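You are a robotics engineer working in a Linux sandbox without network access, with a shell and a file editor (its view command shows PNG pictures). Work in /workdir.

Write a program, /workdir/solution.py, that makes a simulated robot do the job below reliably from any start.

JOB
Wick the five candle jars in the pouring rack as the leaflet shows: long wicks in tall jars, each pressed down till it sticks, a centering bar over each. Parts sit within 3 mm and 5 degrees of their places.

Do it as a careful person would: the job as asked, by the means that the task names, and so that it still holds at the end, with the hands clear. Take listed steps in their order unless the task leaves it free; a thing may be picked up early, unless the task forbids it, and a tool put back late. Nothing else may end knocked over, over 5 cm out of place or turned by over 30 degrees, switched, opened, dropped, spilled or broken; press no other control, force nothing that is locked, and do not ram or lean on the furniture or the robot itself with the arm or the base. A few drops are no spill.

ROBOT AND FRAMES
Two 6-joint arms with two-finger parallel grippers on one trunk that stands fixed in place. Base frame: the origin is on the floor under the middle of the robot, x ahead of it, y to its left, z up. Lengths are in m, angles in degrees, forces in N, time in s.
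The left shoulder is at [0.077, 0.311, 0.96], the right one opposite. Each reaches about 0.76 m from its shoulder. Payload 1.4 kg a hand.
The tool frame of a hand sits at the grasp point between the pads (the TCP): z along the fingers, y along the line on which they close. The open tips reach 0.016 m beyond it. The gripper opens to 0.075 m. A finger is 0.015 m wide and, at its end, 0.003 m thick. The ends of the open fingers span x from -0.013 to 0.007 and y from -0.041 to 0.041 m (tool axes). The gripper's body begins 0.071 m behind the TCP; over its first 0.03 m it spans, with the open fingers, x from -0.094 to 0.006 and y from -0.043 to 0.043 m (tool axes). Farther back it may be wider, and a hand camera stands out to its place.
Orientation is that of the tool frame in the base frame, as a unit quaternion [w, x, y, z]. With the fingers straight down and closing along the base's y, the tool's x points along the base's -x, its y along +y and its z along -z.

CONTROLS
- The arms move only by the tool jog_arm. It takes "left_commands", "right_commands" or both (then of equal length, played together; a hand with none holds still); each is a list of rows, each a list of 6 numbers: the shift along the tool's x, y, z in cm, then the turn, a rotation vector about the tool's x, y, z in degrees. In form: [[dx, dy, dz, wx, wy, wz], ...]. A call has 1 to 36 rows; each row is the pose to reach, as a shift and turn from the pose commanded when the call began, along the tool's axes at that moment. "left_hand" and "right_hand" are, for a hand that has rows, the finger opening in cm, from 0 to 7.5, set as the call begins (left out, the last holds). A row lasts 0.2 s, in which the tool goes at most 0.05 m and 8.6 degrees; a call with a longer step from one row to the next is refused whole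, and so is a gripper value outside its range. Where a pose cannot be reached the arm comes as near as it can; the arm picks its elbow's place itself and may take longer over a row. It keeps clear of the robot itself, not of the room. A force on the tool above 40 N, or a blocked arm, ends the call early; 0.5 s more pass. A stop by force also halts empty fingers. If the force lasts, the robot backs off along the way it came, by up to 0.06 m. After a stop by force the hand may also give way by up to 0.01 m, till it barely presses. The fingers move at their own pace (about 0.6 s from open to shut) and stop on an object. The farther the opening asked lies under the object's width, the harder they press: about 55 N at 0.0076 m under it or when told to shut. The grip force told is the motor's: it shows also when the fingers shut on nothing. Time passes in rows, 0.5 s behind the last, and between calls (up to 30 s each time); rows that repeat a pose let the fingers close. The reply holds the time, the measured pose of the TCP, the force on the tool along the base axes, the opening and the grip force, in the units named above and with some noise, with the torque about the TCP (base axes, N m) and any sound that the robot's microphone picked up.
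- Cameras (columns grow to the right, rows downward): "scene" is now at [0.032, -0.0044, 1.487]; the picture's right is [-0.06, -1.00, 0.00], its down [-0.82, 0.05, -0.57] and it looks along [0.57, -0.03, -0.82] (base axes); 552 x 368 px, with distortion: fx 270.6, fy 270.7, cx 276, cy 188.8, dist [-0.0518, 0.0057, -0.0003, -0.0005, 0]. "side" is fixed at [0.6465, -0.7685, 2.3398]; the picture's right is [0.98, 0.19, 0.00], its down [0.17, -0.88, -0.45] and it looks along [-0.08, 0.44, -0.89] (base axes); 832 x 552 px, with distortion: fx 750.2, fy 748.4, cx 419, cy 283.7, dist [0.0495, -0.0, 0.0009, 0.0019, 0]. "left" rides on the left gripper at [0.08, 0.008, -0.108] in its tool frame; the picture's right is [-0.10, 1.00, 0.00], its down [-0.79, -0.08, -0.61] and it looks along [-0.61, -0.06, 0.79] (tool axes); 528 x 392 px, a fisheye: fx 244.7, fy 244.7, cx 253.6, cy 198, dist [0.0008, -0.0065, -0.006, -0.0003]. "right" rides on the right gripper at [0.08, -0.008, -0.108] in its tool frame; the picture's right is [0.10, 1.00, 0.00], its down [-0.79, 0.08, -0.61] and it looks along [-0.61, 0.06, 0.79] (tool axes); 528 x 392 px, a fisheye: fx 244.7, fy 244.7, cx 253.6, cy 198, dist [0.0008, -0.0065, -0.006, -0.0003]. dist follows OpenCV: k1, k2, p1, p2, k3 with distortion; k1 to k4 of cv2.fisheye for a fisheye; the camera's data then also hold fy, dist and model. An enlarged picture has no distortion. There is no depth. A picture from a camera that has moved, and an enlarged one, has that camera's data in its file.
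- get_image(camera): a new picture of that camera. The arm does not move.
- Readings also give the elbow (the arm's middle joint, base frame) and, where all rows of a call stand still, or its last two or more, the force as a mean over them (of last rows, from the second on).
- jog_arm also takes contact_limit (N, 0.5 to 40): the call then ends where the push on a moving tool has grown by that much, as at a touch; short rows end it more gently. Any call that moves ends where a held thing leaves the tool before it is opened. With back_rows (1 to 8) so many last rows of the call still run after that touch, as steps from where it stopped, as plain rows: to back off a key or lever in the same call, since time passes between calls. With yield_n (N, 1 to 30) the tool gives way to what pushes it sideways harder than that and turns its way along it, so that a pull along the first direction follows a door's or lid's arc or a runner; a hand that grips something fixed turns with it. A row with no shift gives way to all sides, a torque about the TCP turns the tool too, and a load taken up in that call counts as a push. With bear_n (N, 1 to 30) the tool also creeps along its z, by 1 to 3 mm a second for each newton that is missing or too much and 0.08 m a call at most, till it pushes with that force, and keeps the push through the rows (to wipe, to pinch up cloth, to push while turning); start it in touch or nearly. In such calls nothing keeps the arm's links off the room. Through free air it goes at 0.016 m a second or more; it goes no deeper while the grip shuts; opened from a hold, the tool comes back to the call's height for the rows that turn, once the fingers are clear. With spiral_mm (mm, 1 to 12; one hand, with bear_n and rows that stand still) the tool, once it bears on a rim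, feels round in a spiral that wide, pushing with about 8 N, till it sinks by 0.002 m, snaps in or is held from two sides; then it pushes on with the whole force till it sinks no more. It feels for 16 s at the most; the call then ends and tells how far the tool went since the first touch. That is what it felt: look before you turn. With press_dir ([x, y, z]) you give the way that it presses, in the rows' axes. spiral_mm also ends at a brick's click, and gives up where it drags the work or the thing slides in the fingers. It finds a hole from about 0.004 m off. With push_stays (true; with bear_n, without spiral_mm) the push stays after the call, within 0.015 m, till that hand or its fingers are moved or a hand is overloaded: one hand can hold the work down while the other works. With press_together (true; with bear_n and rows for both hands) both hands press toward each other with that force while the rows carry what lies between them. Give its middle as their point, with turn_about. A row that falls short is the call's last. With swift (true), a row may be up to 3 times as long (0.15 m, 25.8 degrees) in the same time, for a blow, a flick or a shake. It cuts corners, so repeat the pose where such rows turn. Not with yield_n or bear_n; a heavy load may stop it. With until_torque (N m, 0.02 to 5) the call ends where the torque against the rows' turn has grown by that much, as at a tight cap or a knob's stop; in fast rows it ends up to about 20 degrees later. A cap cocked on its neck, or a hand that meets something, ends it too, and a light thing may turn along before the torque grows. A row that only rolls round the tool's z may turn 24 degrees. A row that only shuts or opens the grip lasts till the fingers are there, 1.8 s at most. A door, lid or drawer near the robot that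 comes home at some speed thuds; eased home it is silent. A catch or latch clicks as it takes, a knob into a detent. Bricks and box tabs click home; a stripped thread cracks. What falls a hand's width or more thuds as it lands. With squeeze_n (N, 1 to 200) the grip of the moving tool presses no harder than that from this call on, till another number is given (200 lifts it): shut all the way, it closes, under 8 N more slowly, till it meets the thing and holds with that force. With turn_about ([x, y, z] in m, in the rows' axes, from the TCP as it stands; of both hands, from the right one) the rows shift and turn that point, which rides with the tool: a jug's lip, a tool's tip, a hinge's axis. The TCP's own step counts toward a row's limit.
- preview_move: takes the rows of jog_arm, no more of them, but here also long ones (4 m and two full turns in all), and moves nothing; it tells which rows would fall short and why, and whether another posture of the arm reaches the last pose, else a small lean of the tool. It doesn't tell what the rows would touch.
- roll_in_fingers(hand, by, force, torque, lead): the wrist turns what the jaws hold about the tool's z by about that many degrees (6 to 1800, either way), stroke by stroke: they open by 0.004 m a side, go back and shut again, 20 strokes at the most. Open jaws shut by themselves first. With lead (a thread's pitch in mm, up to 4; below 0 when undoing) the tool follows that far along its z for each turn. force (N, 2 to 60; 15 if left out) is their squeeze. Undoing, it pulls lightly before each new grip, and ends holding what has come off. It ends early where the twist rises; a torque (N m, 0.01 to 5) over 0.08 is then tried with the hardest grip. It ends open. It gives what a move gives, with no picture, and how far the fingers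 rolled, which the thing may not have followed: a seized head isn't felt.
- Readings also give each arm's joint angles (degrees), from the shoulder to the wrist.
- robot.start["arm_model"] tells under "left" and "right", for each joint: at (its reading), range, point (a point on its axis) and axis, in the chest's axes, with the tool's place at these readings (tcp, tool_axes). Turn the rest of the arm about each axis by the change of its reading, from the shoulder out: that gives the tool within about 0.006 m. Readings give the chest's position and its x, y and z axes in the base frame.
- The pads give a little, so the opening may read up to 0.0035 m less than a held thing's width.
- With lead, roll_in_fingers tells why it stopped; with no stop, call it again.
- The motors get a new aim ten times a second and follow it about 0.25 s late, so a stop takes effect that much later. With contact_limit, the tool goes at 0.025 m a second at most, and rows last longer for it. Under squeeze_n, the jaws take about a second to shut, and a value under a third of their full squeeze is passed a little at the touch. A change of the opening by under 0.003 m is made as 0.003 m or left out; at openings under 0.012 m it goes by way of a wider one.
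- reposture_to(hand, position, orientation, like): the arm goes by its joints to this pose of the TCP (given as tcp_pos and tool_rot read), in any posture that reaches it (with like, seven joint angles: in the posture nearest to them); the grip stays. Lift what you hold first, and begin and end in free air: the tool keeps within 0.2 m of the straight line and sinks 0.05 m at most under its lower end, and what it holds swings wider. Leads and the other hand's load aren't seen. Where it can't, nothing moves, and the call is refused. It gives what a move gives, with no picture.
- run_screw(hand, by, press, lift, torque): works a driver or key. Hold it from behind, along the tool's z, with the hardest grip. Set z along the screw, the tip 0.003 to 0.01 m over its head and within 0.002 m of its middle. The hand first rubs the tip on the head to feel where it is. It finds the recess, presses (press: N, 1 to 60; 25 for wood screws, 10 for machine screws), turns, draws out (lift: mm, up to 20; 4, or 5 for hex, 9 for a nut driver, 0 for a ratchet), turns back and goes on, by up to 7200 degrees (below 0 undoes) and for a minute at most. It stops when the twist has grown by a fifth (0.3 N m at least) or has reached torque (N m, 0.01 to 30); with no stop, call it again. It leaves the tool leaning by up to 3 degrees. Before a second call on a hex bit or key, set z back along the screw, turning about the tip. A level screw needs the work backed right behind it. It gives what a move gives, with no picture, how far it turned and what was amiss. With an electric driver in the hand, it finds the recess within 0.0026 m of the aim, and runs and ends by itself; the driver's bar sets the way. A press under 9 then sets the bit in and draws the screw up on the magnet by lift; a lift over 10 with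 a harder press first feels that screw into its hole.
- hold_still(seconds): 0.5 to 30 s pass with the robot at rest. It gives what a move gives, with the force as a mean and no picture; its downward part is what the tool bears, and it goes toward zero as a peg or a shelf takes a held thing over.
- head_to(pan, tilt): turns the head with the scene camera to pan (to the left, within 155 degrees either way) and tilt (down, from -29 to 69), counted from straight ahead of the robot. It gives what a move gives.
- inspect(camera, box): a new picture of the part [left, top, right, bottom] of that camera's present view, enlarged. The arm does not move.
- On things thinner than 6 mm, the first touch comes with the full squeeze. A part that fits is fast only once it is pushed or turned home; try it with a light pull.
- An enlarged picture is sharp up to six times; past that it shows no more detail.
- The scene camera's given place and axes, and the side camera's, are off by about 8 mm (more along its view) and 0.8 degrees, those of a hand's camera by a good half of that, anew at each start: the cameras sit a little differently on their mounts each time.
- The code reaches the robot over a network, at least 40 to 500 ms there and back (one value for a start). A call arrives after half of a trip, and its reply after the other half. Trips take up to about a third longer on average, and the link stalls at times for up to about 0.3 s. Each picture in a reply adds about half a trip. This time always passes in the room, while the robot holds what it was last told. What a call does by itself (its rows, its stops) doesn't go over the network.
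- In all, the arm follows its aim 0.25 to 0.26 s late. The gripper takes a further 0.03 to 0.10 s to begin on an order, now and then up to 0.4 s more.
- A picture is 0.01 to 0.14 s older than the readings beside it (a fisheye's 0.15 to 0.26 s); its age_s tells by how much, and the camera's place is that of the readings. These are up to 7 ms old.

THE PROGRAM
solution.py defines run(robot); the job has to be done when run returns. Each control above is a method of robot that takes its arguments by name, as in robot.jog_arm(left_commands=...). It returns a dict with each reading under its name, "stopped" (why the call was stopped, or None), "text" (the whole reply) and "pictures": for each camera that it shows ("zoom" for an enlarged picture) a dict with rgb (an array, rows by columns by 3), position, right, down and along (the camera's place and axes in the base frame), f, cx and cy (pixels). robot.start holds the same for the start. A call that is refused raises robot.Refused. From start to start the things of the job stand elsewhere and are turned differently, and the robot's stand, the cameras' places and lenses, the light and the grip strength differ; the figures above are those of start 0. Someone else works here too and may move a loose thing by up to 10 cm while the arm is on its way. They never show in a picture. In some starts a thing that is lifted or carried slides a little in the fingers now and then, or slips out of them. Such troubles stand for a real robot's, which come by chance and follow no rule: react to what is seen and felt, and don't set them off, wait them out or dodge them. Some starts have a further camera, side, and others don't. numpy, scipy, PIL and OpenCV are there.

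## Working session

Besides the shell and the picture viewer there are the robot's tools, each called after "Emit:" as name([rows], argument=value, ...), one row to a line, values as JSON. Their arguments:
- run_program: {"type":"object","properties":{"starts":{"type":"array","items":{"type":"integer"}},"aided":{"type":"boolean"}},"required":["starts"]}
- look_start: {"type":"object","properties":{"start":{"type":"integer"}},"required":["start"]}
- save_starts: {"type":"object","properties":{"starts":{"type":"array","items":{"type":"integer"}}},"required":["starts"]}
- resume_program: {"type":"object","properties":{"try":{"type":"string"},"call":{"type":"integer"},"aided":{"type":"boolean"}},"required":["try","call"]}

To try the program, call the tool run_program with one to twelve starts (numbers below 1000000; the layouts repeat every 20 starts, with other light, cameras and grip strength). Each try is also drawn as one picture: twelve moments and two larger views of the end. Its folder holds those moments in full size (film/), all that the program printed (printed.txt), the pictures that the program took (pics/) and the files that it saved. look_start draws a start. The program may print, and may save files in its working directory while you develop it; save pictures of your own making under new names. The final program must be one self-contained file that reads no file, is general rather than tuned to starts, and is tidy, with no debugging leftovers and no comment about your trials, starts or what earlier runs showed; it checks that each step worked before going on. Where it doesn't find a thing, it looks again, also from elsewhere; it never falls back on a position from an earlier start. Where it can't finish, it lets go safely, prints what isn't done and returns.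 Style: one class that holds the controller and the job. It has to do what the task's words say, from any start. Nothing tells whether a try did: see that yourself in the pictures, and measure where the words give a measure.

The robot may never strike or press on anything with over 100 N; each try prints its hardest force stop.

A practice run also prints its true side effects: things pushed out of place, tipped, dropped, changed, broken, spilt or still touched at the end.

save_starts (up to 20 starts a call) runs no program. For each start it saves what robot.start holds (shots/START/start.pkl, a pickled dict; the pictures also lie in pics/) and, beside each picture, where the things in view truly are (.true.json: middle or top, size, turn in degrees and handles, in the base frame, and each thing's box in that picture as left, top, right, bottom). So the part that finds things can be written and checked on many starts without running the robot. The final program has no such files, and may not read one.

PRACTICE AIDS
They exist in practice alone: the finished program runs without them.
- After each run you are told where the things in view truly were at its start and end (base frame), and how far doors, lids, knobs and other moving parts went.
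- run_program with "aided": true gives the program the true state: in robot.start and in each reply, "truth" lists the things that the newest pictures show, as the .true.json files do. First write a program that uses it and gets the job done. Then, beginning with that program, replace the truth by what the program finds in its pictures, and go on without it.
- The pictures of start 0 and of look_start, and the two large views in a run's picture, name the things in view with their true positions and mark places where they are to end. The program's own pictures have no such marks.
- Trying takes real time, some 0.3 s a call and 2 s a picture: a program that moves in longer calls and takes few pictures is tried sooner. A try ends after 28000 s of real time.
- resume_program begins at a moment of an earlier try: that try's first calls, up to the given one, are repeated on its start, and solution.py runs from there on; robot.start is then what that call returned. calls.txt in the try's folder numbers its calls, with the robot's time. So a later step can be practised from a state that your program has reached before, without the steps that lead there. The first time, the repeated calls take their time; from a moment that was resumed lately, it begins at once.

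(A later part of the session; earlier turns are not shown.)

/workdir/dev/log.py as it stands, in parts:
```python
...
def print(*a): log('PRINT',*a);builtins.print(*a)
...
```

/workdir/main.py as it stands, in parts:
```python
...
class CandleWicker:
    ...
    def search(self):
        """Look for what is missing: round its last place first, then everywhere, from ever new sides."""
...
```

```bash
cd /workdir && sed -n 1025,1282p runs/014_start11/out.txt | cut -c1-175
```

```text
FILL wick 0 [1338s t664]
  PLAN right short wick at (291.3 118.9 750.3) t0.2 y134.5 cost 0.2 width 3 tool (294.2 118.0 818.8) head165 lean10 side-0  1s
  PICK  [1340s t664]
    jog right n1 {'right_hand': 1.7000000000000002} t668 at (243.2 43.9 902.6) lag (-1.3 -0.6 0.0) (-0.3 -0.0 0.1) F (0.8 -1.8 -0.9) w 0.0173 
  TRAVEL right (294.2 118.0 863.8) head165 lean10 side-0 [1342s t668]
  PARK left [1342s t668]
  TRAVEL left (290.0 440.0 970.0) head20 lean-0 side0 [1342s t668]
    jog left n2  t669 at (482.5 107.9 860.5) lag (-2.8 1.1 -5.9) (0.1 0.7 -0.0) F (-0.1 0.1 0.1) w 0.0638 
    jog left n20  t673 at (291.2 442.1 969.3) lag (1.1 1.2 -0.7) (0.3 0.3 0.1) F (1.3 0.9 0.8) w 0.0638 
    jog right n25  t679 at (292.8 119.8 866.0) lag (-1.3 1.8 1.9) (0.2 -0.4 -0.1) F (-0.4 -0.7 0.0) w 0.0173 
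  CHECK_LENGTH right short wick [1354s t679]
    view 122 right f1535 grain 0.015 call 415
      short wick: True q0.93/s1/v1.00 d (0.1 -0.0 -0.1) (-0.0 0.0 0.0) now (291.4 118.8 750.2) t0.2 y134.5
    jog right n2  t682 at (293.7 118.8 844.5) lag (-0.7 0.7 3.3) (0.3 -0.2 -0.1) F (0.5 -0.6 1.0) w 0.0173 
      err (-0.6 0.7 3.3) (0.3 -0.2 -0.1) push trim (0.0 0.0 0.0)
    jog right n1  t683 at (293.5 117.8 842.2) lag (-1.1 0.2 3.2) (0.3 -0.2 -0.1) F (-0.3 0.5 0.1) w 0.0173 
      err (-0.8 -0.2 0.9) (0.3 -0.2 -0.1) push trim (0.3 -0.4 -2.3)
    view 123 right f1548 grain 0.017 call 418
      short wick: True q0.95/s0/v1.00 d (0.0 0.0 -0.0) (-0.0 0.0 0.0) now (291.4 118.9 750.2) t0.2 y134.5
    jog right n2  t685 at (293.1 118.2 820.7) lag (-1.5 0.5 4.3) (0.3 -0.2 -0.1) F (-0.3 0.9 1.4) w 0.0173 
      err (-1.2 0.2 1.9) (0.3 -0.2 -0.1) push trim (0.3 -0.4 -2.3)
    jog right n1  t686 at (294.1 118.7 818.6) lag (-1.1 1.1 3.5) (0.4 -0.2 -0.1) F (-1.4 -4.6 2.2) w 0.0173 
      err (-0.2 0.7 -0.2) (0.4 -0.2 -0.1) push trim (0.9 -0.4 -3.6)
    view 124 right f1565 grain 0.018 call 421
      short wick: True q0.93/s0/v1.00 d (-0.0 -0.0 0.0) (-0.0 -0.0 0.0) now (291.4 118.8 750.2) t0.2 y134.5
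    jog right n1  t687 at (294.1 118.2 817.3) lag (-1.0 0.6 2.2) (0.3 -0.2 -0.1) F (-2.3 -3.9 0.3) w 0.0173 
      err (-0.1 0.1 -1.5) (0.3 -0.2 -0.1) push trim (0.9 -0.4 -3.6)
    jog right n1  t688 at (293.8 118.4 817.7) lag (-1.4 0.9 1.6) (0.3 -0.2 -0.0) F (-0.6 -1.8 -0.4) w 0.0173 
      err (-0.4 0.3 -1.1) (0.3 -0.2 -0.0) push trim (0.9 -0.5 -2.6)
    jog right n1 {'right_hand': 0, 'squeeze_n': 40} t690 at (294.0 118.7 817.2) lag (-1.2 1.2 1.1) (0.3 -0.2 -0.0) F (1.0 0.8 0.1) w 0.0022 
  -> pick True
  INSERT right 0 [1373s t690]
  LIFT right [1373s t690]
    jog right n4  t692 at (293.1 117.5 836.6) lag (-1.9 -0.5 -5.7) (-0.6 0.2 0.1) F (-1.6 -5.2 -0.9) w 0.0022 
      err (-0.9 -1.2 -5.6) (-0.6 0.2 0.1) push trim (0.9 -0.5 0.0)
    view 125 right f1565 grain 0.018 call 426
      short wick: True q0.93/s1/v0.50 d (0.4 1.0 -0.1) (0.4 -0.6 0.0) now (290.9 117.2 770.6) t0.3 y134.5
  BRING short wick rise -13.7 0.0600 [1379s t692]
  TRAVEL right (452.4 -126.6 891.1) head-84 lean10 side-0 [1379s t692]
    jog right n4  t694 at (293.2 116.1 891.8) lag (-0.3 -0.6 -6.0) (-0.3 0.1 -0.0) F (0.1 -1.0 -0.6) w 0.0022 
    jog right n65  t709 at (452.2 -123.7 896.6) lag (-0.4 3.0 -1.1) (-0.1 0.2 0.5) F (0.8 0.6 0.1) w 0.0022 
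    jog right n2  t710 at (452.2 -124.3 892.3) lag (-0.2 2.4 1.3) (-0.0 -0.0 0.5) F (1.7 0.9 0.6) w 0.0022 
    view 126 right f1180 grain 0.018 call 432
      short jar: True q0.85/s7/v0.85 d (0.0 -0.1 -0.1) (0.2 0.0 0.0) now (452.4 -129.4 757.9) t0.4 y96.2
      short wick: True q0.94/s0/v0.50 d (0.0 0.0 0.0) (0.4 0.1 -0.0) now (452.5 -127.2 825.2) t0.4 y-113.5
  POST_WATCH short wick rise 60.0 0.0420 [1412s t710]
    jog left n24  t717 at (208.7 -72.0 939.6) lag (0.3 0.7 0.2) (0.6 0.4 0.1) F (0.3 -0.1 0.0) w 0.0638 
    jog left n1 {'left_hand': 7.5} t718 at (209.0 -72.1 939.6) lag (0.6 0.4 0.1) (0.4 0.3 -0.0) F (-0.3 -1.7 -0.5) w 0.0749 
    view 127 left f1012 grain 0.012 call 435
      short jar: True q0.71/s9/v0.81 q0.74/s3/v0.81 d (-0.0 -0.1 -0.0) (-0.1 0.0 -0.0) now (452.4 -129.5 757.8) t0.4 y96.2
      short wick: True q0.83/s6/v0.75 d (-0.1 -0.1 0.7) (-0.9 -0.3 0.0) now (451.9 -126.8 825.4) t0.7 y-113.6
    view 128 right f1170 grain 0.018 call 436
      short jar: True q0.83/s5/v0.85 d (-0.0 -0.0 -0.0) (0.1 -0.0 -0.0) now (452.3 -129.5 757.8) t0.4 y96.2
      short wick: True q0.94/s1/v0.51 d (0.0 0.0 -0.0) (0.0 0.0 0.0) now (452.4 -127.4 825.7) t0.8 y-113.6
  SINK short wick rise 60.0 0.0100 0.0100 0.0015 [1431s t718]
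    jog right n4  t721 at (453.4 -126.8 884.4) lag (0.7 0.6 4.0) (-0.2 -0.5 -0.1) F (0.1 0.2 0.0) w 0.0022 
      err (0.7 0.5 3.9) (-0.2 -0.5 -0.1) push trim (0.0 0.0 0.0)
    jog right n4  t723 at (452.9 -126.6 875.1) lag (0.8 1.0 4.7) (-0.2 -0.7 0.0) F (-3.0 -0.4 -0.4) w 0.0022 
      err (0.2 0.8 4.6) (-0.2 -0.5 0.1) push trim (-0.6 -0.2 0.0)
    jog right n4  t724 at (453.1 -127.2 865.9) lag (1.2 0.6 5.5) (0.1 -0.6 -0.1) F (0.8 0.0 0.2) w 0.0022 
      err (0.4 0.2 5.4) (0.2 -0.3 -0.1) push trim (-0.9 -0.4 0.0)
    jog right n4  t725 at (451.6 -127.9 852.7) lag (0.1 0.1 2.1) (-0.0 -0.0 -0.2) F (-1.9 -0.2 0.5) w 0.0022 
      err (-1.1 -0.5 2.2) (0.0 0.4 -0.1) push trim (-1.3 -0.6 0.0)
    jog right n2  t726 at (453.3 -127.5 852.5) lag (1.1 0.2 2.0) (-0.1 -0.1 -0.2) F (-1.2 -0.1 -0.6) w 0.0022 
      err (0.6 -0.1 2.0) (-0.0 0.2 -0.1) push trim (-0.5 -0.4 0.0)
    jog right n4  t728 at (453.5 -127.9 845.8) lag (1.5 -0.3 5.3) (0.1 -0.4 -0.2) F (-0.2 0.0 1.0) w 0.0022 
      err (0.8 -0.5 5.3) (0.2 -0.2 -0.1) push trim (-0.7 -0.3 0.0)
    jog right n3  t729 at (452.5 -128.2 839.2) lag (0.9 -0.7 4.0) (0.0 -0.3 -0.2) F (1.0 -0.6 1.4) w 0.0022 
      err (-0.2 -0.8 4.1) (0.0 -0.0 -0.1) push trim (-1.2 -0.1 0.0)
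  -> sink True risen 8.8
    view 129 left f1253 grain 0.012 call 444
      short jar: True q0.74/s1/v0.79 q0.75/s2/v0.78 d (-0.1 0.0 0.0) (-0.0 0.0 -0.0) now (452.3 -129.5 757.8) t0.4 y96.2
      short wick: True q0.75/s1/v0.15 q0.74/s0/v0.14 d (-0.1 -0.3 -0.0) (0.1 0.0 -0.0) now (452.0 -130.6 772.5) t0.5 y-114.1
    view 130 right f1258 grain 0.020 call 445
      short jar: True q0.87/s4/v0.79 d (-0.1 0.1 -0.0) (0.1 -0.0 -0.0) now (452.3 -129.4 757.8) t0.4 y96.2
      short wick: True q0.89/s1/v0.50 d (0.0 0.0 0.0) (0.0 0.0 0.0) now (452.8 -131.3 773.0) t0.5 y-114.1
  SINK short wick rise 4.7 -0.0020 0.0015 0.0006 [1453s t729]
    jog right n2  t732 at (453.1 -127.7 838.9) lag (1.6 -0.8 5.3) (0.2 -0.6 -0.1) F (0.2 -0.3 0.5) w 0.0022 
      err (0.5 -0.6 5.3) (0.2 -0.3 0.1) push trim (-1.1 0.2 0.0)
    jog right n2  t733 at (451.9 -127.8 837.5) lag (0.8 -1.1 3.9) (0.3 -0.5 -0.2) F (0.9 0.2 -1.3) w 0.0022 
      err (-0.7 -0.7 4.0) (0.2 -0.1 -0.1) push trim (-1.5 0.3 0.0)
    jog right n2  t734 at (451.9 -127.8 837.5) lag (0.5 -1.2 4.0) (0.4 -0.5 -0.3) F (0.0 -0.4 0.4) w 0.0022 
      err (-0.7 -0.7 4.0) (0.2 -0.1 -0.1) push trim (-1.2 0.5 0.0)
    jog right n2  t735 at (451.7 -127.9 836.6) lag (0.1 -1.5 4.6) (0.3 -0.5 -0.1) F (0.5 -0.8 0.9) w 0.0022 
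      err (-0.9 -0.8 4.6) (0.1 -0.0 0.1) push trim (-1.0 0.7 0.0)
    jog right n2  t736 at (451.6 -127.2 836.6) lag (-0.4 -1.1 4.6) (0.4 -0.5 -0.1) F (-0.2 -0.5 0.9) w 0.0022 
      err (-1.0 -0.1 4.6) (0.1 -0.0 0.1) push trim (-0.6 1.0 0.0)
    jog right n2  t737 at (451.9 -127.5 836.1) lag (-0.5 -1.4 4.1) (0.4 -0.5 -0.1) F (-0.8 -0.5 0.4) w 0.0022 
      err (-0.7 -0.4 4.1) (0.1 -0.0 0.1) push trim (-0.2 1.0 0.0)
    jog right n2  t738 at (452.0 -127.2 833.4) lag (-0.7 -1.1 2.8) (0.1 -0.2 -0.0) F (-4.1 -0.7 0.5) w 0.0022 
      err (-0.6 -0.0 2.8) (-0.2 0.3 0.1) push trim (0.1 1.1 0.0)
    jog right n2  t739 at (452.2 -127.4 833.6) lag (-1.0 -1.4 3.0) (0.1 -0.1 0.0) F (-1.4 -0.9 -0.7) w 0.0022 
      err (-0.4 -0.2 3.0) (-0.2 0.3 0.1) push trim (0.5 1.2 0.0)
    jog right n2  t740 at (453.4 -126.9 833.4) lag (-0.1 -1.1 2.9) (0.1 -0.3 0.0) F (0.9 0.5 0.1) w 0.0022 
      err (0.8 0.3 2.9) (-0.1 0.0 0.1) push trim (0.8 1.4 0.0)
    jog right n2  t741 at (453.6 -127.0 832.5) lag (0.5 -1.1 3.5) (0.1 -0.5 0.0) F (0.4 0.7 1.4) w 0.0022 
      err (1.1 0.2 3.5) (-0.1 -0.1 0.1) push trim (0.5 1.3 0.0)
    jog right n2  t742 at (453.6 -127.0 832.5) lag (1.1 -1.0 3.5) (0.1 -0.5 0.1) F (0.7 0.7 0.8) w 0.0022 
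      err (1.1 0.2 3.5) (-0.1 -0.1 0.1) push trim (-0.0 1.2 0.0)
    jog right n2  t743 at (452.4 -126.5 831.4) lag (0.4 -0.5 2.4) (-0.1 -0.4 0.1) F (0.9 0.3 2.0) w 0.0022 
      err (-0.2 0.7 2.4) (-0.3 0.0 0.1) push trim (-0.6 1.2 0.0)
    jog right n2  t744 at (452.4 -126.6 830.9) lag (0.3 -0.4 3.4) (-0.1 -0.5 0.1) F (0.1 -0.3 -0.1) w 0.0022 
      err (-0.2 0.6 3.4) (-0.2 -0.1 0.1) push trim (-0.5 1.0 0.0)
    jog right n2  t745 at (453.3 -128.3 829.9) lag (1.2 -2.1 3.9) (0.1 -0.5 -0.3) F (-0.8 -0.4 1.5) w 0.0022 
      err (0.7 -1.1 3.9) (0.1 -0.1 -0.3) push trim (-0.5 0.8 0.0)
    jog right n2  t746 at (452.4 -127.0 830.2) lag (0.7 -1.1 4.2) (-0.0 -0.6 -0.0) F (0.5 0.3 0.3) w 0.0022 
      err (-0.2 0.2 4.2) (-0.1 -0.1 0.0) push trim (-0.8 1.3 0.0)
    jog right n2  t747 at (452.5 -127.0 830.2) lag (0.7 -1.1 5.7) (-0.1 -0.6 -0.0) F (-0.6 -0.1 2.4) w 0.0022 
      err (-0.1 0.2 5.7) (-0.1 -0.1 0.0) push trim (-0.8 1.3 0.0)
    jog right n2  t748 at (452.6 -127.2 830.1) lag (0.8 -1.3 7.0) (-0.1 -0.7 -0.0) F (0.0 -0.3 2.4) w 0.0022 
      err (0.0 -0.1 7.0) (-0.1 -0.1 0.0) push trim (-0.9 1.2 0.0)
    jog right n2  t749 at (452.5 -127.0 830.0) lag (0.8 -1.1 8.4) (-0.1 -0.7 -0.0) F (-0.9 0.4 2.1) w 0.0022 
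      err (-0.1 0.2 8.4) (-0.1 -0.1 0.0) push trim (-0.9 1.3 0.0)
    jog right n2  t750 at (452.7 -127.2 829.8) lag (1.0 -1.4 9.7) (-0.1 -0.7 -0.0) F (-0.8 -0.3 2.1) w 0.0022 
      err (0.1 -0.1 9.7) (-0.1 -0.1 0.0) push trim (-1.0 1.3 0.0)
    jog right n2  t751 at (453.1 -127.6 829.9) lag (1.5 -1.9 11.2) (0.2 -0.7 -0.3) F (0.6 -0.3 1.9) w 0.0022 
      err (0.5 -0.4 11.2) (0.3 -0.1 -0.2) push trim (-1.1 1.3 0.0)
    jog right n2  t752 at (453.0 -127.4 829.7) lag (1.7 -1.7 11.0) (0.3 -0.8 -0.3) F (-1.1 -0.6 5.2) w 0.0022 
      err (0.4 -0.2 11.0) (0.3 -0.1 -0.2) push trim (-1.4 1.4 0.0)
    jog right n2  t753 at (453.0 -127.2 829.4) lag (1.9 -1.5 12.1) (0.4 -0.9 -0.4) F (0.7 -0.4 5.2) w 0.0022 
      err (0.4 -0.0 12.1) (0.3 -0.2 -0.3) push trim (-1.6 1.4 0.0)
    jog right n2  t754 at (453.0 -127.2 829.5) lag (2.2 -1.3 12.2) (0.5 -0.9 -0.5) F (0.4 -0.8 4.5) w 0.0022 
      err (0.4 -0.0 12.2) (0.3 -0.2 -0.3) push trim (-1.9 1.2 0.0)
    jog right n2  t755 at (452.7 -126.4 829.3) lag (2.2 -0.4 12.0) (0.6 -1.0 -0.4) F (-0.2 -0.8 4.5) w 0.0022 
      err (0.1 0.7 12.0) (0.4 -0.2 -0.1) push trim (-2.1 1.0 0.0)
    jog right n2  t756 at (453.0 -127.6 829.1) lag (2.6 -1.1 12.7) (0.7 -0.9 -0.4) F (-5.3 -1.4 4.7) w 0.0022 
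      err (0.4 -0.4 12.7) (0.3 -0.1 -0.1) push trim (-2.3 0.5 0.0)
    jog right n2  t756 at (452.9 -126.7 829.3) lag (2.7 -0.2 13.9) (0.8 -1.0 -0.3) F (-0.5 -1.1 3.8) w 0.0022 
      err (0.3 0.4 13.9) (0.3 -0.1 0.1) push trim (-2.5 0.6 0.0)
    jog right n2  t758 at (452.9 -126.7 829.3) lag (2.9 0.1 13.9) (0.9 -0.9 -0.3) F (-0.9 -0.7 4.0) w 0.0022 
      err (0.3 0.5 13.9) (0.4 -0.0 0.1) push trim (-2.7 0.2 0.0)
    jog right n2  t758 at (452.9 -126.7 829.3) lag (3.1 0.5 13.9) (1.0 -0.9 -0.2) F (0.3 -0.7 4.7) w 0.0022 
      err (0.3 0.5 13.9) (0.4 -0.0 0.1) push trim (-2.9 -0.1 0.0)
    jog right n2  t760 at (452.9 -126.6 829.1) lag (3.2 1.0 14.7) (1.1 -1.0 -0.2) F (0.0 -0.9 5.8) w 0.0022 
      err (0.3 0.5 14.7) (0.3 -0.1 0.1) push trim (-3.0 -0.5 0.0)
    jog right n2  t760 at (452.9 -126.6 829.1) lag (3.4 1.4 14.7) (1.1 -1.1 -0.2) F (-0.1 -1.2 5.4) w 0.0022 
      err (0.3 0.5 14.7) (0.3 -0.1 0.1) push trim (-3.2 -0.9 0.0)
    jog right n2  t762 at (452.9 -126.6 829.1) lag (3.6 1.8 14.7) (1.2 -1.1 -0.2) F (1.0 -0.4 5.8) w 0.0022 
      err (0.3 0.5 14.7) (0.3 -0.1 0.1) push trim (-3.4 -1.3 0.0)
    jog right n2  t762 at (453.0 -126.7 829.1) lag (3.9 2.1 15.7) (1.3 -1.1 -0.2) F (0.4 -0.8 5.9) w 0.0022 
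      err (0.4 0.4 15.7) (0.3 -0.1 0.1) push trim (-3.6 -1.7 0.0)
    jog right n2  t764 at (453.1 -127.2 829.2) lag (4.2 1.9 15.8) (1.4 -1.3 -0.1) F (0.4 -0.3 5.8) w 0.0022 
      err (0.5 -0.0 15.8) (0.3 -0.3 0.1) push trim (-3.9 -2.1 0.0)
    jog right n2  t764 at (453.0 -127.2 829.2) lag (4.5 2.1 15.9) (1.5 -1.4 -0.1) F (-0.1 -0.5 6.0) w 0.0022 
      err (0.4 -0.0 15.8) (0.3 -0.3 0.1) push trim (-4.2 -2.2 0.0)
    jog right n2  t765 at (452.7 -126.8 829.0) lag (4.5 2.6 16.7) (1.6 -1.3 -0.1) F (-1.3 -0.5 4.4) w 0.0022 
      err (0.1 0.4 16.6) (0.3 -0.1 0.1) push trim (-4.6 -2.3 0.0)
    jog right n2  t766 at (452.8 -126.8 828.9) lag (4.7 2.9 16.6) (1.7 -1.4 -0.1) F (-0.2 -0.6 5.9) w 0.0022 
      err (0.2 0.4 16.5) (0.3 -0.1 0.1) push trim (-4.7 -2.6 0.0)
    jog right n2  t767 at (452.8 -126.7 828.9) lag (4.9 3.3 16.6) (1.7 -1.4 -0.1) F (-0.3 -1.5 6.0) w 0.0022 
      err (0.2 0.4 16.5) (0.3 -0.1 0.1) push trim (-4.8 -3.0 0.0)
  -> sink True risen -1.5
  SINK short wick rise -18.0 -0.0150 0.0040 0.0040 [1627s t767]
    jog right n2  t768 at (452.8 -127.1 828.7) lag (5.0 3.3 20.4) (1.8 -1.6 -0.0) F (0.4 -0.9 7.1) w 0.0022 
      err (0.2 0.1 20.3) (0.3 -0.3 0.1) push trim (-5.0 -3.3 0.0)
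    jog right n2  t769 at (452.9 -127.0 828.3) lag (5.3 3.5 24.0) (1.8 -1.6 -0.0) F (-2.3 -1.0 7.8) w 0.0022 
      err (0.3 0.2 23.9) (0.3 -0.3 0.1) push trim (-5.2 -3.5 0.0)
    jog right n2  t770 at (453.1 -127.1 827.6) lag (5.7 3.6 27.3) (2.3 -1.5 -0.2) F (-0.5 -1.9 11.2) w 0.0022 
      err (0.5 0.0 27.2) (0.8 -0.2 -0.1) push trim (-5.5 -3.7 0.0)
    jog right n2  t771 at (452.4 -125.7 826.4) lag (5.3 5.4 30.1) (2.9 -1.5 -0.0) F (-0.3 -0.8 11.3) w 0.0022 
       TEXT heard: snap
      err (-0.2 1.4 30.0) (1.4 -0.3 0.0) push trim (-5.8 -4.1 0.0)
    jog right n2  t772 at (452.4 -125.7 826.2) lag (5.4 6.7 33.9) (3.4 -1.5 0.1) F (-0.3 -2.2 11.8) w 0.0022 
      err (-0.2 1.4 33.8) (1.7 -0.4 0.1) push trim (-5.9 -5.5 0.0)
    jog right n2  t773 at (452.3 -125.9 825.8) lag (5.4 8.0 37.5) (3.8 -1.4 0.2) F (-0.2 -1.4 13.7) w 0.0022 
      err (-0.3 1.3 37.4) (2.1 -0.4 0.2) push trim (-6.0 -7.0 0.0)
  -> sink False risen -4.6
  BEAR_DOWN short wick rise -42.0  [1661s t773]
    jog right n6  t775 at (450.4 -129.3 829.4) lag (4.8 7.2 0.7) (2.9 -1.2 0.2) F (-0.3 1.2 -2.1) w 0.0022 
    jog right n5  t777 at (450.4 -129.5 828.5) lag (11.3 12.7 11.7) (3.8 -2.9 0.1) F (0.9 1.2 1.4) w 0.0022 
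    jog right n5  t778 at (450.1 -129.9 827.3) lag (18.7 18.9 23.6) (5.5 -4.6 -0.1) F (0.9 1.4 5.0) w 0.0022 
    jog right n5  t780 at (450.0 -130.3 826.1) lag (26.8 25.2 34.9) (7.5 -6.4 -0.0) F (1.0 0.6 9.5) w 0.0022 
    jog right n5  t781 at (449.6 -130.5 825.1) lag (35.1 31.8 45.8) (9.5 -8.2 -0.2) F (0.4 0.8 13.6) w 0.0022 
    jog right n5  t783 at (449.1 -130.7 824.1) lag (43.5 38.6 56.2) (11.6 -10.0 -0.4) F (0.9 2.7 17.3) w 0.0022 
    jog right n5  t784 at (447.5 -131.5 822.2) lag (51.4 44.9 64.9) (13.5 -11.6 -0.7) F (1.3 2.2 20.0) w 0.0022 
    jog right n5  t786 at (446.6 -132.9 815.4) lag (60.1 50.9 68.1) (14.7 -13.3 -1.0) F (2.3 2.5 20.2) w 0.0019 
    jog right n5  t788 at (446.4 -134.8 804.8) lag (69.9 56.3 66.8) (15.9 -14.8 -1.5) F (2.3 3.0 21.1) w 0.002 
    jog right n14  t791 at (448.3 -135.0 824.8) lag (2.9 1.5 -4.1) (0.4 -0.2 -0.3) F (1.9 0.9 -2.3) w 0.0019 
  STICKS short wick rise 0.0 0 [1760s t791]
    jog right n2  t792 at (446.6 -134.9 827.6) lag (-0.6 0.2 -4.5) (-0.1 0.4 -0.4) F (1.6 1.0 -0.9) w 0.0019 
      err (-6.0 -7.8 -2.8) (-1.7 1.1 -0.3) push -0.4 trim (-6.1 -8.7 0.0)
    jog right n2  t793 at (446.6 -135.8 829.4) lag (-1.3 -1.3 -4.1) (-0.2 0.5 -0.4) F (-0.3 0.0 -0.4) w 0.0019 
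      err (-6.0 -8.6 -1.0) (-1.5 0.9 -0.4) push -0.8 trim (-6.1 -8.7 0.0)
    jog right n2  t794 at (446.6 -135.9 829.7) lag (-2.0 -2.0 -5.2) (-0.4 0.6 -0.5) F (-0.1 0.8 -2.0) w 0.0019 
      err (-6.0 -8.7 -0.7) (-1.6 0.8 -0.4) push -1.2000000000000002 trim (-6.1 -8.7 0.0)
    jog right n2  t795 at (446.4 -135.7 830.7) lag (-2.9 -2.4 -5.6) (-0.6 0.5 -0.1) F (1.5 0.9 -1.1) w 0.0019 
      err (-6.2 -8.5 0.3) (-1.6 0.6 0.0) push -1.6 trim (-6.1 -8.7 0.0)
    jog right n2  t796 at (447.1 -134.7 833.8) lag (-2.8 -2.1 -3.8) (-0.4 0.5 -0.1) F (2.8 0.8 -1.3) w 0.0019 
      err (-5.5 -7.5 3.5) (-1.1 0.4 -0.0) push -2.0 trim (-6.1 -8.7 0.0)
    jog right n2  t797 at (446.9 -134.6 833.6) lag (-3.7 -2.6 -5.4) (-0.6 0.7 -0.1) F (0.6 0.6 -1.5) w 0.0019 
      err (-5.7 -7.4 3.3) (-1.1 0.4 -0.0) push -2.4 trim (-6.1 -8.7 0.0)
    jog right n2  t798 at (448.7 -133.5 835.7) lag (-2.6 -2.1 -4.6) (-0.5 0.6 -0.1) F (3.6 0.2 -1.6) w 0.0019 
      err (-3.9 -6.3 5.4) (-0.8 0.1 -0.0) push -2.8000000000000003 trim (-6.1 -8.7 0.0)
    view 131 left f1250 grain 0.012 call 506
      short jar: True q0.28/s11/v0.79 q0.29/s6/v0.90 q0.64/s7/v0.87 d (1.4 -3.3 20.5) (2.5 2.3 -0.0) now (453.7 -132.7 778.3) t3.6 y96.1
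      short wick: None - d (0.0 0.0 0.0) (0.0 0.0 0.0) now (448.2 -136.7 769.2) t0.9 y-114.1
    view 132 right f1176 grain 0.019 call 507
      short jar: True q0.92/s24/v0.80 q0.90/s5/v0.81 q0.90/s1/v0.81 d (-4.1 1.2 2.3) (-0.0 -1.6 -0.1) now (449.6 -131.5 780.6) t2.6 y96.1
      short wick: None - d (0.0 0.0 0.0) (0.0 0.0 0.0) now (450.1 -137.3 768.7) t1.0 y-114.0
  SINK short wick rise 4.9 -0.0150 0.0040 0.0040 [1781s t798]
    jog right n4  t803 at (441.6 -139.2 828.9) lag (-2.0 -1.4 -2.8) (-0.2 0.3 -0.2) F (0.9 0.4 -1.4) w 0.0019 
      err (-8.3 -9.9 -2.3) (-2.0 1.2 -0.1) push trim (-6.1 -8.7 0.0)
    jog right n3  t804 at (447.0 -135.8 832.2) lag (-1.1 -3.4 0.8) (-0.5 -0.2 -0.2) F (-1.2 -1.0 -1.1) w 0.0019 
      err (-2.9 -6.5 1.0) (-1.7 0.3 -0.1) push trim (-1.7 -3.2 0.0)
    jog right n2  t805 at (448.1 -131.9 830.6) lag (-1.5 -3.2 -0.8) (-0.6 0.0 -0.1) F (-1.0 -0.6 -0.8) w 0.0019 
      err (-1.9 -2.6 -0.6) (-1.3 0.4 0.0) push trim (-0.3 0.7 0.0)
    jog right n2  t806 at (449.9 -129.6 828.1) lag (-0.8 -2.8 0.8) (-0.6 -0.2 -0.1) F (-2.0 -0.1 -0.5) w 0.0019 
      err (-0.0 -0.3 0.9) (-0.9 0.0 -0.0) push trim (0.8 2.5 0.0)
    jog right n2  t807 at (450.1 -128.6 824.4) lag (-0.7 -2.4 1.2) (-0.6 -0.0 -0.1) F (-0.9 -0.4 -0.1) w 0.0019 
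      err (0.1 0.7 1.2) (-0.6 0.2 -0.0) push trim (0.8 3.2 0.0)
    jog right n2  t808 at (450.8 -128.1 821.2) lag (0.0 -1.9 2.0) (-0.7 -0.0 -0.1) F (-0.6 0.6 -1.4) w 0.0019 
      err (0.9 1.2 2.0) (-0.5 0.2 -0.0) push trim (0.9 3.2 0.0)
    jog right n2  t809 at (452.3 -128.5 820.1) lag (1.7 -2.2 4.9) (-0.4 -0.5 -0.3) F (1.5 -0.9 3.4) w 0.0019 
      err (2.3 0.7 4.8) (-0.1 -0.4 -0.3) push trim (0.6 2.9 0.0)
    jog right n2  t810 at (452.5 -128.7 819.4) lag (3.1 -2.1 8.3) (0.1 -0.6 -0.6) F (1.3 -2.0 4.1) w 0.0019 
      err (2.5 0.6 8.2) (0.4 -0.3 -0.4) push trim (-0.6 2.6 0.0)
    jog right n2  t811 at (452.1 -128.9 819.0) lag (4.1 -1.9 11.9) (0.3 -0.8 -0.5) F (0.5 -2.3 3.7) w 0.0019 
      err (2.2 0.3 11.8) (0.5 -0.5 -0.3) push trim (-1.9 2.1 0.0)
    jog right n2  t812 at (452.1 -129.2 818.3) lag (5.3 -1.8 14.9) (0.7 -0.9 -0.8) F (1.4 -0.8 5.9) w 0.0019 
      err (2.2 0.0 14.8) (0.8 -0.4 -0.5) push trim (-3.2 1.8 0.0)
    jog right n2  t813 at (451.9 -129.4 817.8) lag (6.2 -1.6 17.4) (1.1 -1.2 -0.9) F (0.0 -2.6 6.3) w 0.0019 
      err (2.0 -0.1 17.2) (1.0 -0.6 -0.5) push trim (-4.4 1.3 0.0)
    jog right n2  t814 at (451.7 -129.6 817.6) lag (7.2 -1.4 19.7) (1.3 -1.8 -0.7) F (0.1 -3.3 6.4) w 0.0019 
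      err (1.7 -0.3 19.5) (0.8 -1.0 -0.1) push trim (-5.6 0.9 0.0)
    jog right n2  t815 at (451.7 -129.7 817.3) lag (8.4 -1.2 21.6) (1.6 -2.0 -0.7) F (-1.6 -2.8 6.2) w 0.0019 
      err (1.7 -0.4 21.5) (0.9 -0.9 -0.1) push trim (-6.8 0.6 0.0)
    jog right n2  t816 at (451.7 -129.7 817.1) lag (9.7 -0.9 23.4) (1.8 -2.3 -0.8) F (-0.2 -3.2 8.0) w 0.0019 
      err (1.8 -0.4 23.3) (0.8 -0.9 -0.2) push trim (-8.1 0.3 0.0)
    jog right n2  t817 at (451.6 -129.7 816.8) lag (10.9 -0.7 24.9) (2.0 -2.4 -0.8) F (-0.9 -2.3 6.6) w 0.0019 
      err (1.7 -0.4 24.8) (0.8 -0.9 -0.2) push trim (-9.4 0.1 0.0)
    jog right n2  t818 at (451.5 -129.8 816.6) lag (12.0 -0.5 26.2) (1.9 -2.5 -0.8) F (-0.2 -3.4 7.7) w 0.0019 
      err (1.6 -0.5 26.1) (0.8 -1.0 -0.2) push trim (-10.6 -0.2 0.0)
    jog right n2  t819 at (451.5 -129.9 816.3) lag (13.2 -0.6 27.3) (2.1 -2.5 -0.7) F (0.2 -2.7 9.2) w 0.0019 
      err (1.5 -0.7 27.1) (0.9 -1.0 -0.2) push trim (-11.9 -0.3 0.0)
    jog right n2  t820 at (451.3 -130.1 816.1) lag (13.1 -0.6 28.1) (2.2 -2.8 -0.7) F (0.8 -2.8 8.6) w 0.0019 
      err (1.3 -0.9 27.9) (1.0 -1.3 -0.3) push trim (-12.0 -0.5 0.0)
    jog right n2  t821 at (451.3 -130.0 815.9) lag (13.1 -0.4 28.9) (2.2 -2.8 -0.7) F (0.8 -3.7 10.9) w 0.0019 
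      err (1.3 -0.8 28.7) (1.0 -1.3 -0.3) push trim (-12.0 -0.5 0.0)
  -> sink True risen -14.4
  REGISTER short jar 0 [1863s t821]
  -> sticks True risen -14.5
  RELEASE right [1863s t821]
    jog right n3  t822 at (449.3 -131.0 817.8) lag (10.2 -0.0 3.3) (1.3 -2.0 -0.5) F (3.9 -0.5 0.0) w 0.0019 
      err (-2.7 -1.3 1.9) (-0.1 -0.3 -0.0) push trim (-12.0 -0.6 0.0)
    jog right n1 {'right_hand': 1.72} t823 at (444.5 -132.1 817.4) lag (5.5 -1.1 2.7) (0.7 -1.1 -0.3) F (2.7 0.5 0.0) w 0.0169 
  BACK_OFF right [1874s t823]
    jog right n5  t824 at (431.1 -133.3 860.6) lag (-0.9 -0.4 -2.4) (0.4 0.2 -0.1) F (3.7 -1.1 -1.7) w 0.0169 
      err (-13.1 -1.2 -1.8) (-0.8 1.7 0.4) push trim (-12.0 -0.6 0.0)
    view 133 left f1217 grain 0.011 call 530
      short jar: True q0.73/s4/v0.80 q0.75/s1/v0.80 d (0.2 0.7 0.1) (-0.1 -0.0 0.0) now (452.5 -129.3 757.9) t0.4 y96.1
      short wick: True q0.81/s3/v0.24 d (0.1 1.0 -0.5) (-1.6 0.1 -0.0) now (453.1 -130.0 748.8) t0.9 y-114.3
    view 134 right f1334 grain 0.018 call 531
      short jar: True q0.92/s7/v0.83 d (0.1 0.5 -0.0) (0.1 0.1 0.0) now (452.6 -128.9 757.9) t0.5 y96.1
      short wick: True q0.86/s8/v0.48 d (-0.2 -0.0 -0.4) (0.5 1.6 -0.0) now (453.1 -129.7 748.3) t0.9 y-114.3
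  SITS short wick 0 False [15.5   0.49]
FAILURE ('wick', 0) RuntimeError("the short wick doesn't sit well") insert:1958 < fill:1989 < work:2082
PRINT the short wick doesn't sit well
CHECKPOINT 531 call 531
```

```bash
cd /workdir && for r in 014_start0 014_start11; do echo $r; grep -n -B2 -A0 "heard" runs/$r/out.txt | grep -E "jog|heard" | cut -c1-170; done; sed -n 808,898p runs/014_start11/out.txt | cut -c1-190
```

```text
014_start0
1283-    jog right n5  t891 at (492.7 -216.3 827.6) lag (24.3 14.6 39.4) (5.4 -6.3 -0.3) F (-0.5 -0.1 10.6) w 0.0022 
1284-    jog right n5  t893 at (492.1 -216.1 825.8) lag (33.4 20.1 50.5) (7.0 -8.3 -0.5) F (-0.9 0.9 13.9) w 0.0022 
1285:       TEXT heard: snap
1488-    jog right n6  t1027 at (548.6 -74.0 830.2) lag (26.4 9.4 39.1) (1.4 -7.9 -0.0) F (-0.5 0.1 6.7) w 0.0022 
1489-    jog right n6  t1029 at (548.2 -73.5 828.1) lag (39.9 12.8 56.6) (1.6 -11.8 -0.1) F (1.0 1.6 11.1) w 0.0022 
1490:       TEXT heard: snap
1682-    jog left n7  t1155 at (597.9 75.3 825.6) lag (51.2 -19.4 64.9) (-5.0 -13.1 0.4) F (-1.6 0.6 10.7) w 0.002 
1683-    jog left n7  t1158 at (597.3 75.1 823.2) lag (69.2 -26.8 82.8) (-6.5 -17.1 0.4) F (-1.6 1.8 13.6) w 0.002 
1684:       TEXT heard: snap
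1899-    jog right n5  t1283 at (522.1 -146.5 846.6) lag (33.0 0.1 44.3) (-0.8 -9.5 -0.2) F (1.3 1.6 10.7) w 0.0022 
1900-    jog right n5  t1285 at (521.8 -146.8 845.0) lag (43.9 0.2 57.2) (-1.1 -12.5 0.2) F (-0.7 0.3 13.3) w 0.0022 
1901:       TEXT heard: snap
2103-    jog left n2  t1410 at (579.2 0.8 842.5) lag (1.0 0.5 26.3) (-0.5 -1.1 0.2) F (-5.3 2.9 7.0) w 0.002 
2104:       TEXT heard: snap
014_start11
1184-    jog right n2  t771 at (452.4 -125.7 826.4) lag (5.3 5.4 30.1) (2.9 -1.5 -0.0) F (-0.3 -0.8 11.3) w 0.0022 
1185:       TEXT heard: snap
1601-    jog right n4  t1024 at (446.1 -130.1 835.9) lag (1.2 -3.6 -3.5) (-0.7 0.0 -0.1) F (-2.4 -2.5 0.9) w 0.0022 
1602:       TEXT heard: pop
3945-    jog right n5  t2509 at (462.8 -52.3 845.5) lag (37.1 11.3 43.4) (2.3 -10.8 0.3) F (1.6 1.9 11.0) w 0.0019 
3946-    jog right n5  t2511 at (462.5 -51.9 843.9) lag (48.0 14.9 56.4) (2.8 -13.7 0.4) F (-0.5 -0.5 12.9) w 0.0018 
3947:       TEXT heard: snap
4179-    jog left n2  t2640 at (489.6 99.4 847.7) lag (5.2 -10.0 36.5) (-3.8 -1.6 -0.0) F (1.3 0.8 10.9) w 0.0022 
4180:       TEXT heard: snap
FILL jar 3 [1069s t545]
  PLAN left tall jar at (230.3 178.9 746.5) t5.3 y144.4 cost 0.0 width 50 tool (230.9 179.8 802.3) head10 lean0 side-1  0s
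  PICK  [1070s t545]
  TRAVEL left (230.8 180.4 847.3) head10 lean0 side-1 [1070s t545]
    jog left n2  t547 at (456.8 -46.7 862.3) lag (1.2 -1.6 0.1) (-0.2 -0.4 -0.1) F (5.4 -4.9 1.1) w 0.0644 
    jog left n16  t551 at (230.0 178.8 865.2) lag (-0.7 -0.8 2.7) (0.3 -0.0 -0.4) F (1.2 -0.8 -0.4) w 0.0644 
    jog left n2  t552 at (230.6 181.2 849.2) lag (-0.3 0.7 1.9) (0.4 -0.0 -0.1) F (-1.6 -0.7 0.4) w 0.0644 
    view 101 left f1106 grain 0.015 call 329
      tall jar: True q0.62/s5/v1.00 q0.87/s4/v1.00 d (1.9 1.3 2.7) (1.6 -4.5 -0.0) now (232.2 180.2 749.2) t0.5 y144.5
    jog left n2  t554 at (227.5 180.2 827.9) lag (-1.0 0.4 0.5) (-0.1 0.1 0.0) F (2.9 -0.7 -0.4) w 0.0644 
      err (-0.9 0.4 0.6) (-0.1 0.1 0.1) push trim (0.0 0.0 0.0)
    view 102 left f1001 grain 0.017 call 331
      tall jar: True q0.85/s2/v1.00 d (-0.3 -0.4 0.2) (0.0 -0.1 -0.0) now (231.9 179.7 749.3) t0.5 y144.5
    jog left n2  t556 at (229.8 177.9 805.6) lag (1.7 -1.1 0.7) (-0.5 -0.2 0.1) F (-0.3 0.7 2.3) w 0.0644 
      err (1.7 -1.2 0.6) (-0.5 -0.2 0.2) push trim (0.0 0.0 0.0)
    jog left n1  t557 at (226.9 179.0 804.3) lag (0.1 -1.0 -0.8) (-0.1 0.3 0.0) F (-0.2 1.1 0.3) w 0.0644 
      err (-1.2 -0.1 -0.7) (0.2 0.4 -0.1) push trim (-1.4 0.9 0.0)
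    jog left n1  t558 at (226.8 179.3 804.5) lag (-0.6 -0.8 -0.7) (-0.1 0.3 0.0) F (0.0 0.7 1.0) w 0.0644 
      err (-1.3 0.2 -0.6) (0.2 0.4 -0.1) push trim (-0.7 1.0 0.0)
    jog left n1  t558 at (227.2 179.1 804.5) lag (-0.9 -0.9 -0.6) (-0.1 0.3 0.0) F (-0.8 1.0 0.4) w 0.0644 
      err (-0.9 0.0 -0.5) (0.2 0.4 -0.1) push trim (-0.1 0.9 0.0)
    view 103 left f894 grain 0.019 call 336
      tall jar: True q0.87/s3/v1.00 d (0.2 0.3 0.1) (0.1 -0.2 -0.0) now (232.1 180.1 749.5) t0.3 y144.5
  BACK_OFF left [1087s t558]
    jog left n4  t561 at (224.5 181.3 846.7) lag (-2.7 1.2 -3.0) (0.0 0.3 0.2) F (-0.2 0.7 -0.3) w 0.0644 
      err (-2.7 2.1 -2.8) (0.3 0.4 0.1) push trim (-0.1 0.9 0.0)
  -> pick False
  PLAN left tall jar at (232.1 180.1 749.5) t0.3 y144.5 cost 0.0 width 50 tool (228.4 180.5 805.5) head-5 lean0 side-0  0s
  PICK  [1089s t561]
  TRAVEL left (228.4 180.5 850.5) head-5 lean0 side-0 [1089s t561]
    jog left n2  t562 at (221.4 181.6 858.8) lag (-3.2 0.2 -2.9) (0.1 0.4 -0.1) F (0.0 0.2 -0.4) w 0.0644 
    jog left n4  t563 at (227.8 181.1 860.9) lag (-0.6 0.6 -0.8) (0.1 -0.2 0.4) F (-1.3 1.0 -0.4) w 0.0644 
    jog left n2  t564 at (230.7 180.1 851.8) lag (2.3 -0.4 1.3) (0.1 -0.3 0.4) F (-0.3 0.3 1.3) w 0.0644 
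    view 104 left f1138 grain 0.010 call 341
      tall jar: False q0.31/s6/v1.00 q0.28/s3/v1.00 q0.32/s10/v0.64 d (0.0 0.0 0.0) (0.0 0.0 0.0) now (232.1 180.1 749.5) t0.3 y144.5
  LOSE tall jar [1097s t564]
FAILURE ('jar', 3) RuntimeError('the tall jar is not where it was') pick:1748 < fill:1987 < work:2082
PRINT the tall jar is not where it was
CHECKPOINT 341 call 341
  BACK_OFF left [1097s t564]
    jog left n4  t568 at (228.3 181.0 894.1) lag (-2.1 0.8 -3.3) (0.4 0.6 -0.3) F (0.5 0.3 -1.8) w 0.0644 
      err (-2.0 0.9 -3.1) (0.4 0.6 -0.2) push trim (0.0 0.0 0.0)
  SEARCH_PATCH (232.1 180.1 750.0) ['tall jar'] 1 [1100s]
  TRAVEL left (143.3 171.7 993.8) head-0 lean-20 side0 [1100s t568]
    jog left n8  t570 at (142.1 171.9 992.4) lag (-1.3 0.1 -1.6) (0.2 0.6 -0.1) F (0.6 0.6 -2.5) w 0.0644 
    jog left n1 {'left_hand': 7.5} t571 at (141.8 171.9 993.2) lag (-1.3 0.1 -0.3) (-0.2 0.2 -0.1) F (0.2 0.1 -1.1) w 0.075 
    view 105 left f281 grain 0.015 call 345
  look_over left (232.1 180.1 750.0) 
      rack: True q0.67/s2/v0.50 q0.69/s1/v0.45 d (0.1 -0.1 0.0) (0.0 -0.0 -0.0) now (477.3 24.2 749.7) t0.2 y81.0
      bar: True q0.52/s12/v0.33 q0.59/s19/v0.62 d (0.1 0.6 -0.9) (0.3 -0.1 -1.7) now (357.1 -273.3 743.9) t36.7 y45.4
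      bar: True q0.70/s8/v1.00 q0.69/s1/v1.00 d (-0.0 -0.0 0.1) (0.0 0.0 0.0) now (422.8 -265.9 750.0) t0.0 y90.3
      bar: True q0.65/s1/v1.00 q0.63/s0/v1.00 d (-0.0 -0.0 -0.0) (0.0 0.0 0.0) now (341.4 -195.2 750.2) t0.1 y98.9
      bar: True q0.69/s6/v1.00 q0.75/s1/v1.00 d (-0.0 -0.0 -0.1) (-0.0 0.0 -0.2) now (521.0 -232.4 749.4) t1.9 y137.5
      tall wick: True q0.69/s8/v1.00 q0.75/s9/v1.00 d (0.0 0.0 0.0) (-0.1 0.1 0.0) now (291.3 -46.1 750.1) t0.2 y55.7
      tall wick: True q0.63/s7/v1.00 q0.73/s2/v1.00 d (-0.4 -0.4 -0.1) (0.2 -0.0 0.0) now (290.9 8.6 750.4) t0.2 y145.4
      short wick: True q0.80/s5/v1.00 d (-0.0 -0.1 0.0) (0.1 0.0 0.0) now (290.8 63.8 750.0) t0.4 y80.0
      short wick: True q0.78/s3/v1.00 d (-0.0 -0.0 -0.1) (0.0 -0.2 -0.0) now (290.2 173.9 749.1) t1.0 y-127.4
      short wick: True q0.71/s5/v1.00 q0.74/s2/v1.00 d (-3.1 -1.3 -0.0) (-0.0 0.1 0.0) now (292.5 118.5 749.9) t0.1 y134.5
    view 106 left f1298 grain 0.008 call 346
  SEARCH_PATCH (253.6 135.9 750.0) ['tall jar'] 1 [1110s]
  TRAVEL left (259.8 127.1 1010.7) head75 lean-0 side0 [1110s t571]
    jog left n17  t578 at (260.5 127.0 1010.1) lag (0.0 0.2 -0.3) (-0.0 -0.2 -0.4) F (-2.7 0.3 -2.6) w 0.075 
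    view 107 left f295 grain 0.022 call 348
  look_over left (253.6 135.9 750.0) 
      rack: True q0.73/s3/v0.48 q0.73/s1/v0.48 d (-0.1 0.1 -0.1) (-0.0 0.0 0.0) now (477.5 24.5 749.7) t0.2 y81.0
      tall wick: True q0.70/s5/v1.00 q0.75/s7/v1.00 d (0.0 -0.1 -0.0) (-0.1 0.1 0.0) now (291.6 -46.0 750.0) t0.1 y55.7
      tall wick: True q0.74/s1/v1.00 q0.77/s3/v1.00 d (0.0 0.0 -0.0) (-0.3 0.1 -0.0) now (291.3 9.0 750.3) t0.1 y145.4
      short wick: True q0.67/s2/v1.00 q0.68/s1/v1.00 d (-0.0 0.0 0.0) (-0.1 -0.0 -0.0) now (291.1 64.0 750.0) t0.3 y80.0
      short wick: True q0.81/s7/v1.00 d (0.2 0.0 -0.2) (0.0 0.5 0.0) now (290.7 174.2 748.8) t0.6 y-127.4
      short wick: True q0.61/s8/v1.00 q0.65/s2/v1.00 d (-1.3 0.2 0.4) (0.0 0.1 0.0) now (291.3 118.8 750.3) t0.2 y134.5
    view 108 left f1521 grain 0.014 call 349
  SEARCH_PATCH (253.6 355.9 750.0) ['tall jar'] 1 [1122s]
  TRAVEL left (238.6 268.0 993.8) head75 lean-20 side0 [1122s t578]
    jog left n8  t584 at (239.0 266.8 996.1) lag (0.0 -1.6 2.6) (-0.4 0.2 -0.1) F (1.0 -0.4 0.6) w 0.075 
    view 109 left f296 grain 0.024 call 351
  look_over left (253.6 355.9 750.0) 
      rack: True q0.76/s3/v0.07 d (-0.0 0.1 0.0) (0.0 -0.0 0.0) now (477.2 24.6 749.7) t0.2 y81.0
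      short wick: True q0.74/s2/v1.00 q0.75/s1/v1.00 d (0.1 0.1 -0.0) (-0.1 0.1 -0.0) now (291.0 174.2 748.6) t0.4 y-127.4
    view 110 left f997 grain 0.015 call 352
    ENTER tall jar 0.83 (256.6 248.5 750.0) t0.1 y-137.6
FILL jar 3 [1136s t584]
  PLAN left tall jar at (256.6 248.5 750.0) t0.1 y-137.6 cost 0.0 width 50 tool (258.8 251.9 806.0) head-123 lean-0 side-0  0s
  PICK  [1136s t584]
    jog left n1 {'left_hand': 6.4} t592 at (237.8 267.1 996.2) lag (-0.8 0.1 1.9) (-0.2 -0.0 -0.1) F (0.3 -0.1 1.2) w 0.0641 
  TRAVEL left (258.8 251.9 851.0) head-123 lean-0 side-0 [1137s t592]
FAILURE ('jar', 3) RuntimeError('there is no free way for the left hand') travel:1242 < pick:1741 < fill:1987 < work:2082
PRINT there is no free way for the left hand
CHECKPOINT 353 call 353
  BACK_OFF left [1138s t592]
FILL jar 3 [1138s t592]
  PLAN left tall jar at (256.6 248.5 750.0) t0.1 y-137.6 cost 0.0 width 50 tool (256.8 252.5 806.0) head-93 lean-0 side-0  0s
```

```bash
cd /workdir && cat > dev/lags.py <<'EOF'
import re,sys,numpy as np
for run in sys.argv[1:]:
    L=open(f'runs/{run}/out.txt').read().split('\n');cur=None
    for i,l in enumerate(L):
        if l.startswith('  SINK'):cur=[];head=l.split('[')[0];at=''
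        elif cur is not None and l.startswith('      err'):cur.append(float(re.findall(r'-?\d+\.\d',l)[2]))
        elif cur is not None and l.startswith('    jog'):at=l.split()[1]+re.search(r'at (\(.*?\))',l).group(1)
        elif l.startswith('  -> sink'):
            if '0.0100 0.0015' in head:print(run[4:],head[7:30],at,' '.join(f'{x:.1f}' for x in cur))
            cur=None
EOF
python3 dev/lags.py 014_start0 014_start11 | cut -c1-160
```

```text
start0 short jar rise 30.0 0.0 right(489.9 -215.0 815.1) 3.4 3.4
start0 short jar rise 30.0 0.0 left(551.0 -70.3 819.1) 1.0 1.1 1.7
start0 short jar rise 30.0 0.0 left(550.6 -70.2 818.0) -5.6 -0.0 0.8 3.7 3.2
start0 short jar rise 30.0 0.0 left(605.2 75.5 814.5) 3.6 5.0 3.7
start0 tall jar rise 30.0 0.01 right(516.6 -147.0 834.7) -2.6 -2.5 -2.4 -0.8 0.5 -1.0
start0 tall jar rise 30.0 0.01 left(577.8 5.2 826.6) 4.1 4.4 1.1 1.3 1.9 1.4
start0 short wick rise 60.0 0. right(494.0 -213.5 838.1) 3.3 3.8 3.1 3.3 3.7 2.4 1.2
start0 short wick rise 60.0 0. right(550.1 -75.2 842.1) -4.3 -3.1 -0.7 3.5 4.5 3.6 2.7 3.8 2.7
start0 short wick rise 60.0 0. left(601.5 74.7 838.6) 5.2 5.0 3.3 3.4 5.8 5.7 5.5 3.5
start0 tall wick rise 78.0 0.0 right(523.8 -147.6 859.2) -3.0 -2.9 -0.5 1.8 2.8 4.9 4.8 5.1 4.6
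start0 tall wick rise 78.0 0.0 left(580.0 1.4 856.2) 5.4 3.8 3.9 -3.8 2.7 3.8 2.3 2.9 3.8 4.6 4.8
start0 bar rise 50.0 0.0390 0. right(495.2 -219.3 855.6) 2.3 3.3 2.0
start0 bar rise 50.0 0.0390 0. right(549.0 -78.2 856.9) 1.9 1.3 0.2
start0 bar rise 50.0 0.0390 0. left(603.0 74.8 861.4) 3.1 3.6
start0 bar rise 50.0 0.0390 0. right(519.8 -150.6 878.2) -1.3 -1.5
start0 bar rise 50.0 0.0390 0. left(570.9 3.4 874.9) -5.7 -5.5
start11 short jar rise 30.0 0.0 left(449.8 -126.0 816.6) 2.8 6.3 4.7
start11 short jar rise 30.0 0.0 left(479.0 25.8 813.1) 1.2 0.4 -0.0 0.8 0.5
start11 short jar rise 30.0 0.0 left(500.3 177.7 812.8) 2.4 1.1 0.9
start11 tall jar rise 30.0 0.01 left(461.7 -48.8 828.8) 3.8 4.6 2.6
start11 tall jar rise 30.0 0.01 left(489.1 97.2 830.1) 3.4 2.8 0.8
start11 short wick rise 60.0 0. right(452.5 -128.2 839.2) 3.9 4.6 5.4 2.2 2.0 5.3 4.1
start11 short wick rise 60.0 0. right(449.0 -127.3 900.3) 21.7 21.3 21.4 30.8 30.6 39.8 49.3 49.3 49.3
start11 short wick rise 87.3 0. right(449.4 -127.7 901.5) 1.1 -2.4 -3.1 5.5 5.5 5.4 14.5 14.6 14.6 23.8 33.3 33.2
start11 short wick rise 88.5 0. right(448.3 -127.7 902.2) 2.4 1.7 -2.5 4.2 4.0 4.1 13.5 13.4 13.2 22.7 22.6
start11 short wick rise 89.1 0. right(449.5 -127.8 902.2) 1.4 -2.7 -2.0 3.1 3.5 3.5 12.7 12.5 22.1 22.0
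start11 short wick rise 60.0 0. right(450.9 -130.6 835.2) 21.6 21.6 21.7 30.9 30.9 30.6 39.7 39.6 39.6 46.2 43.6 42.9 -3.2 -4.1 -3.9
start11 short jar rise 30.0 0.0 right(450.9 -126.9 814.4) -0.1 -0.9 -3.1
start11 short wick rise 60.0 0. right(448.1 -131.0 839.2) -2.1 -2.1 -1.0 0.9 -0.1 3.5 0.2 3.1 3.4 3.2
start11 short wick rise 2.6 0.0  
start11 short wick rise 21.0 0. right(450.5 -128.3 836.8) -2.6 1.0 4.1 3.6
start11 short wick rise 21.0 0. right(429.6 -130.4 826.6) 5.3 2.7 1.1 0.6 0.9 -0.5
start11 short wick rise 21.0 0. right(433.3 -134.0 837.6) 2.3 1.1 0.6 0.0 -0.6
start11 tall wick rise 78.0 0.0 right(465.8 -53.8 859.3) 0.6 -0.5 -1.8 1.8 1.4 1.9 1.9 3.6 3.1
start11 tall wick rise 78.0 0.0 left(490.6 100.7 861.4) -1.5 -1.3 -2.0 -0.4 -2.4 -0.6 -0.4 -1.0 3.7 3.2 1.4 2.1 2.2 1.4
start11 bar rise 50.0 0.0390 0. right(463.7 -56.5 872.0) -3.5 -1.2 -1.9 -5.2
start11 short jar rise 30.0 0.0 right(451.4 -124.4 822.2) 3.7 0.7 1.2
```

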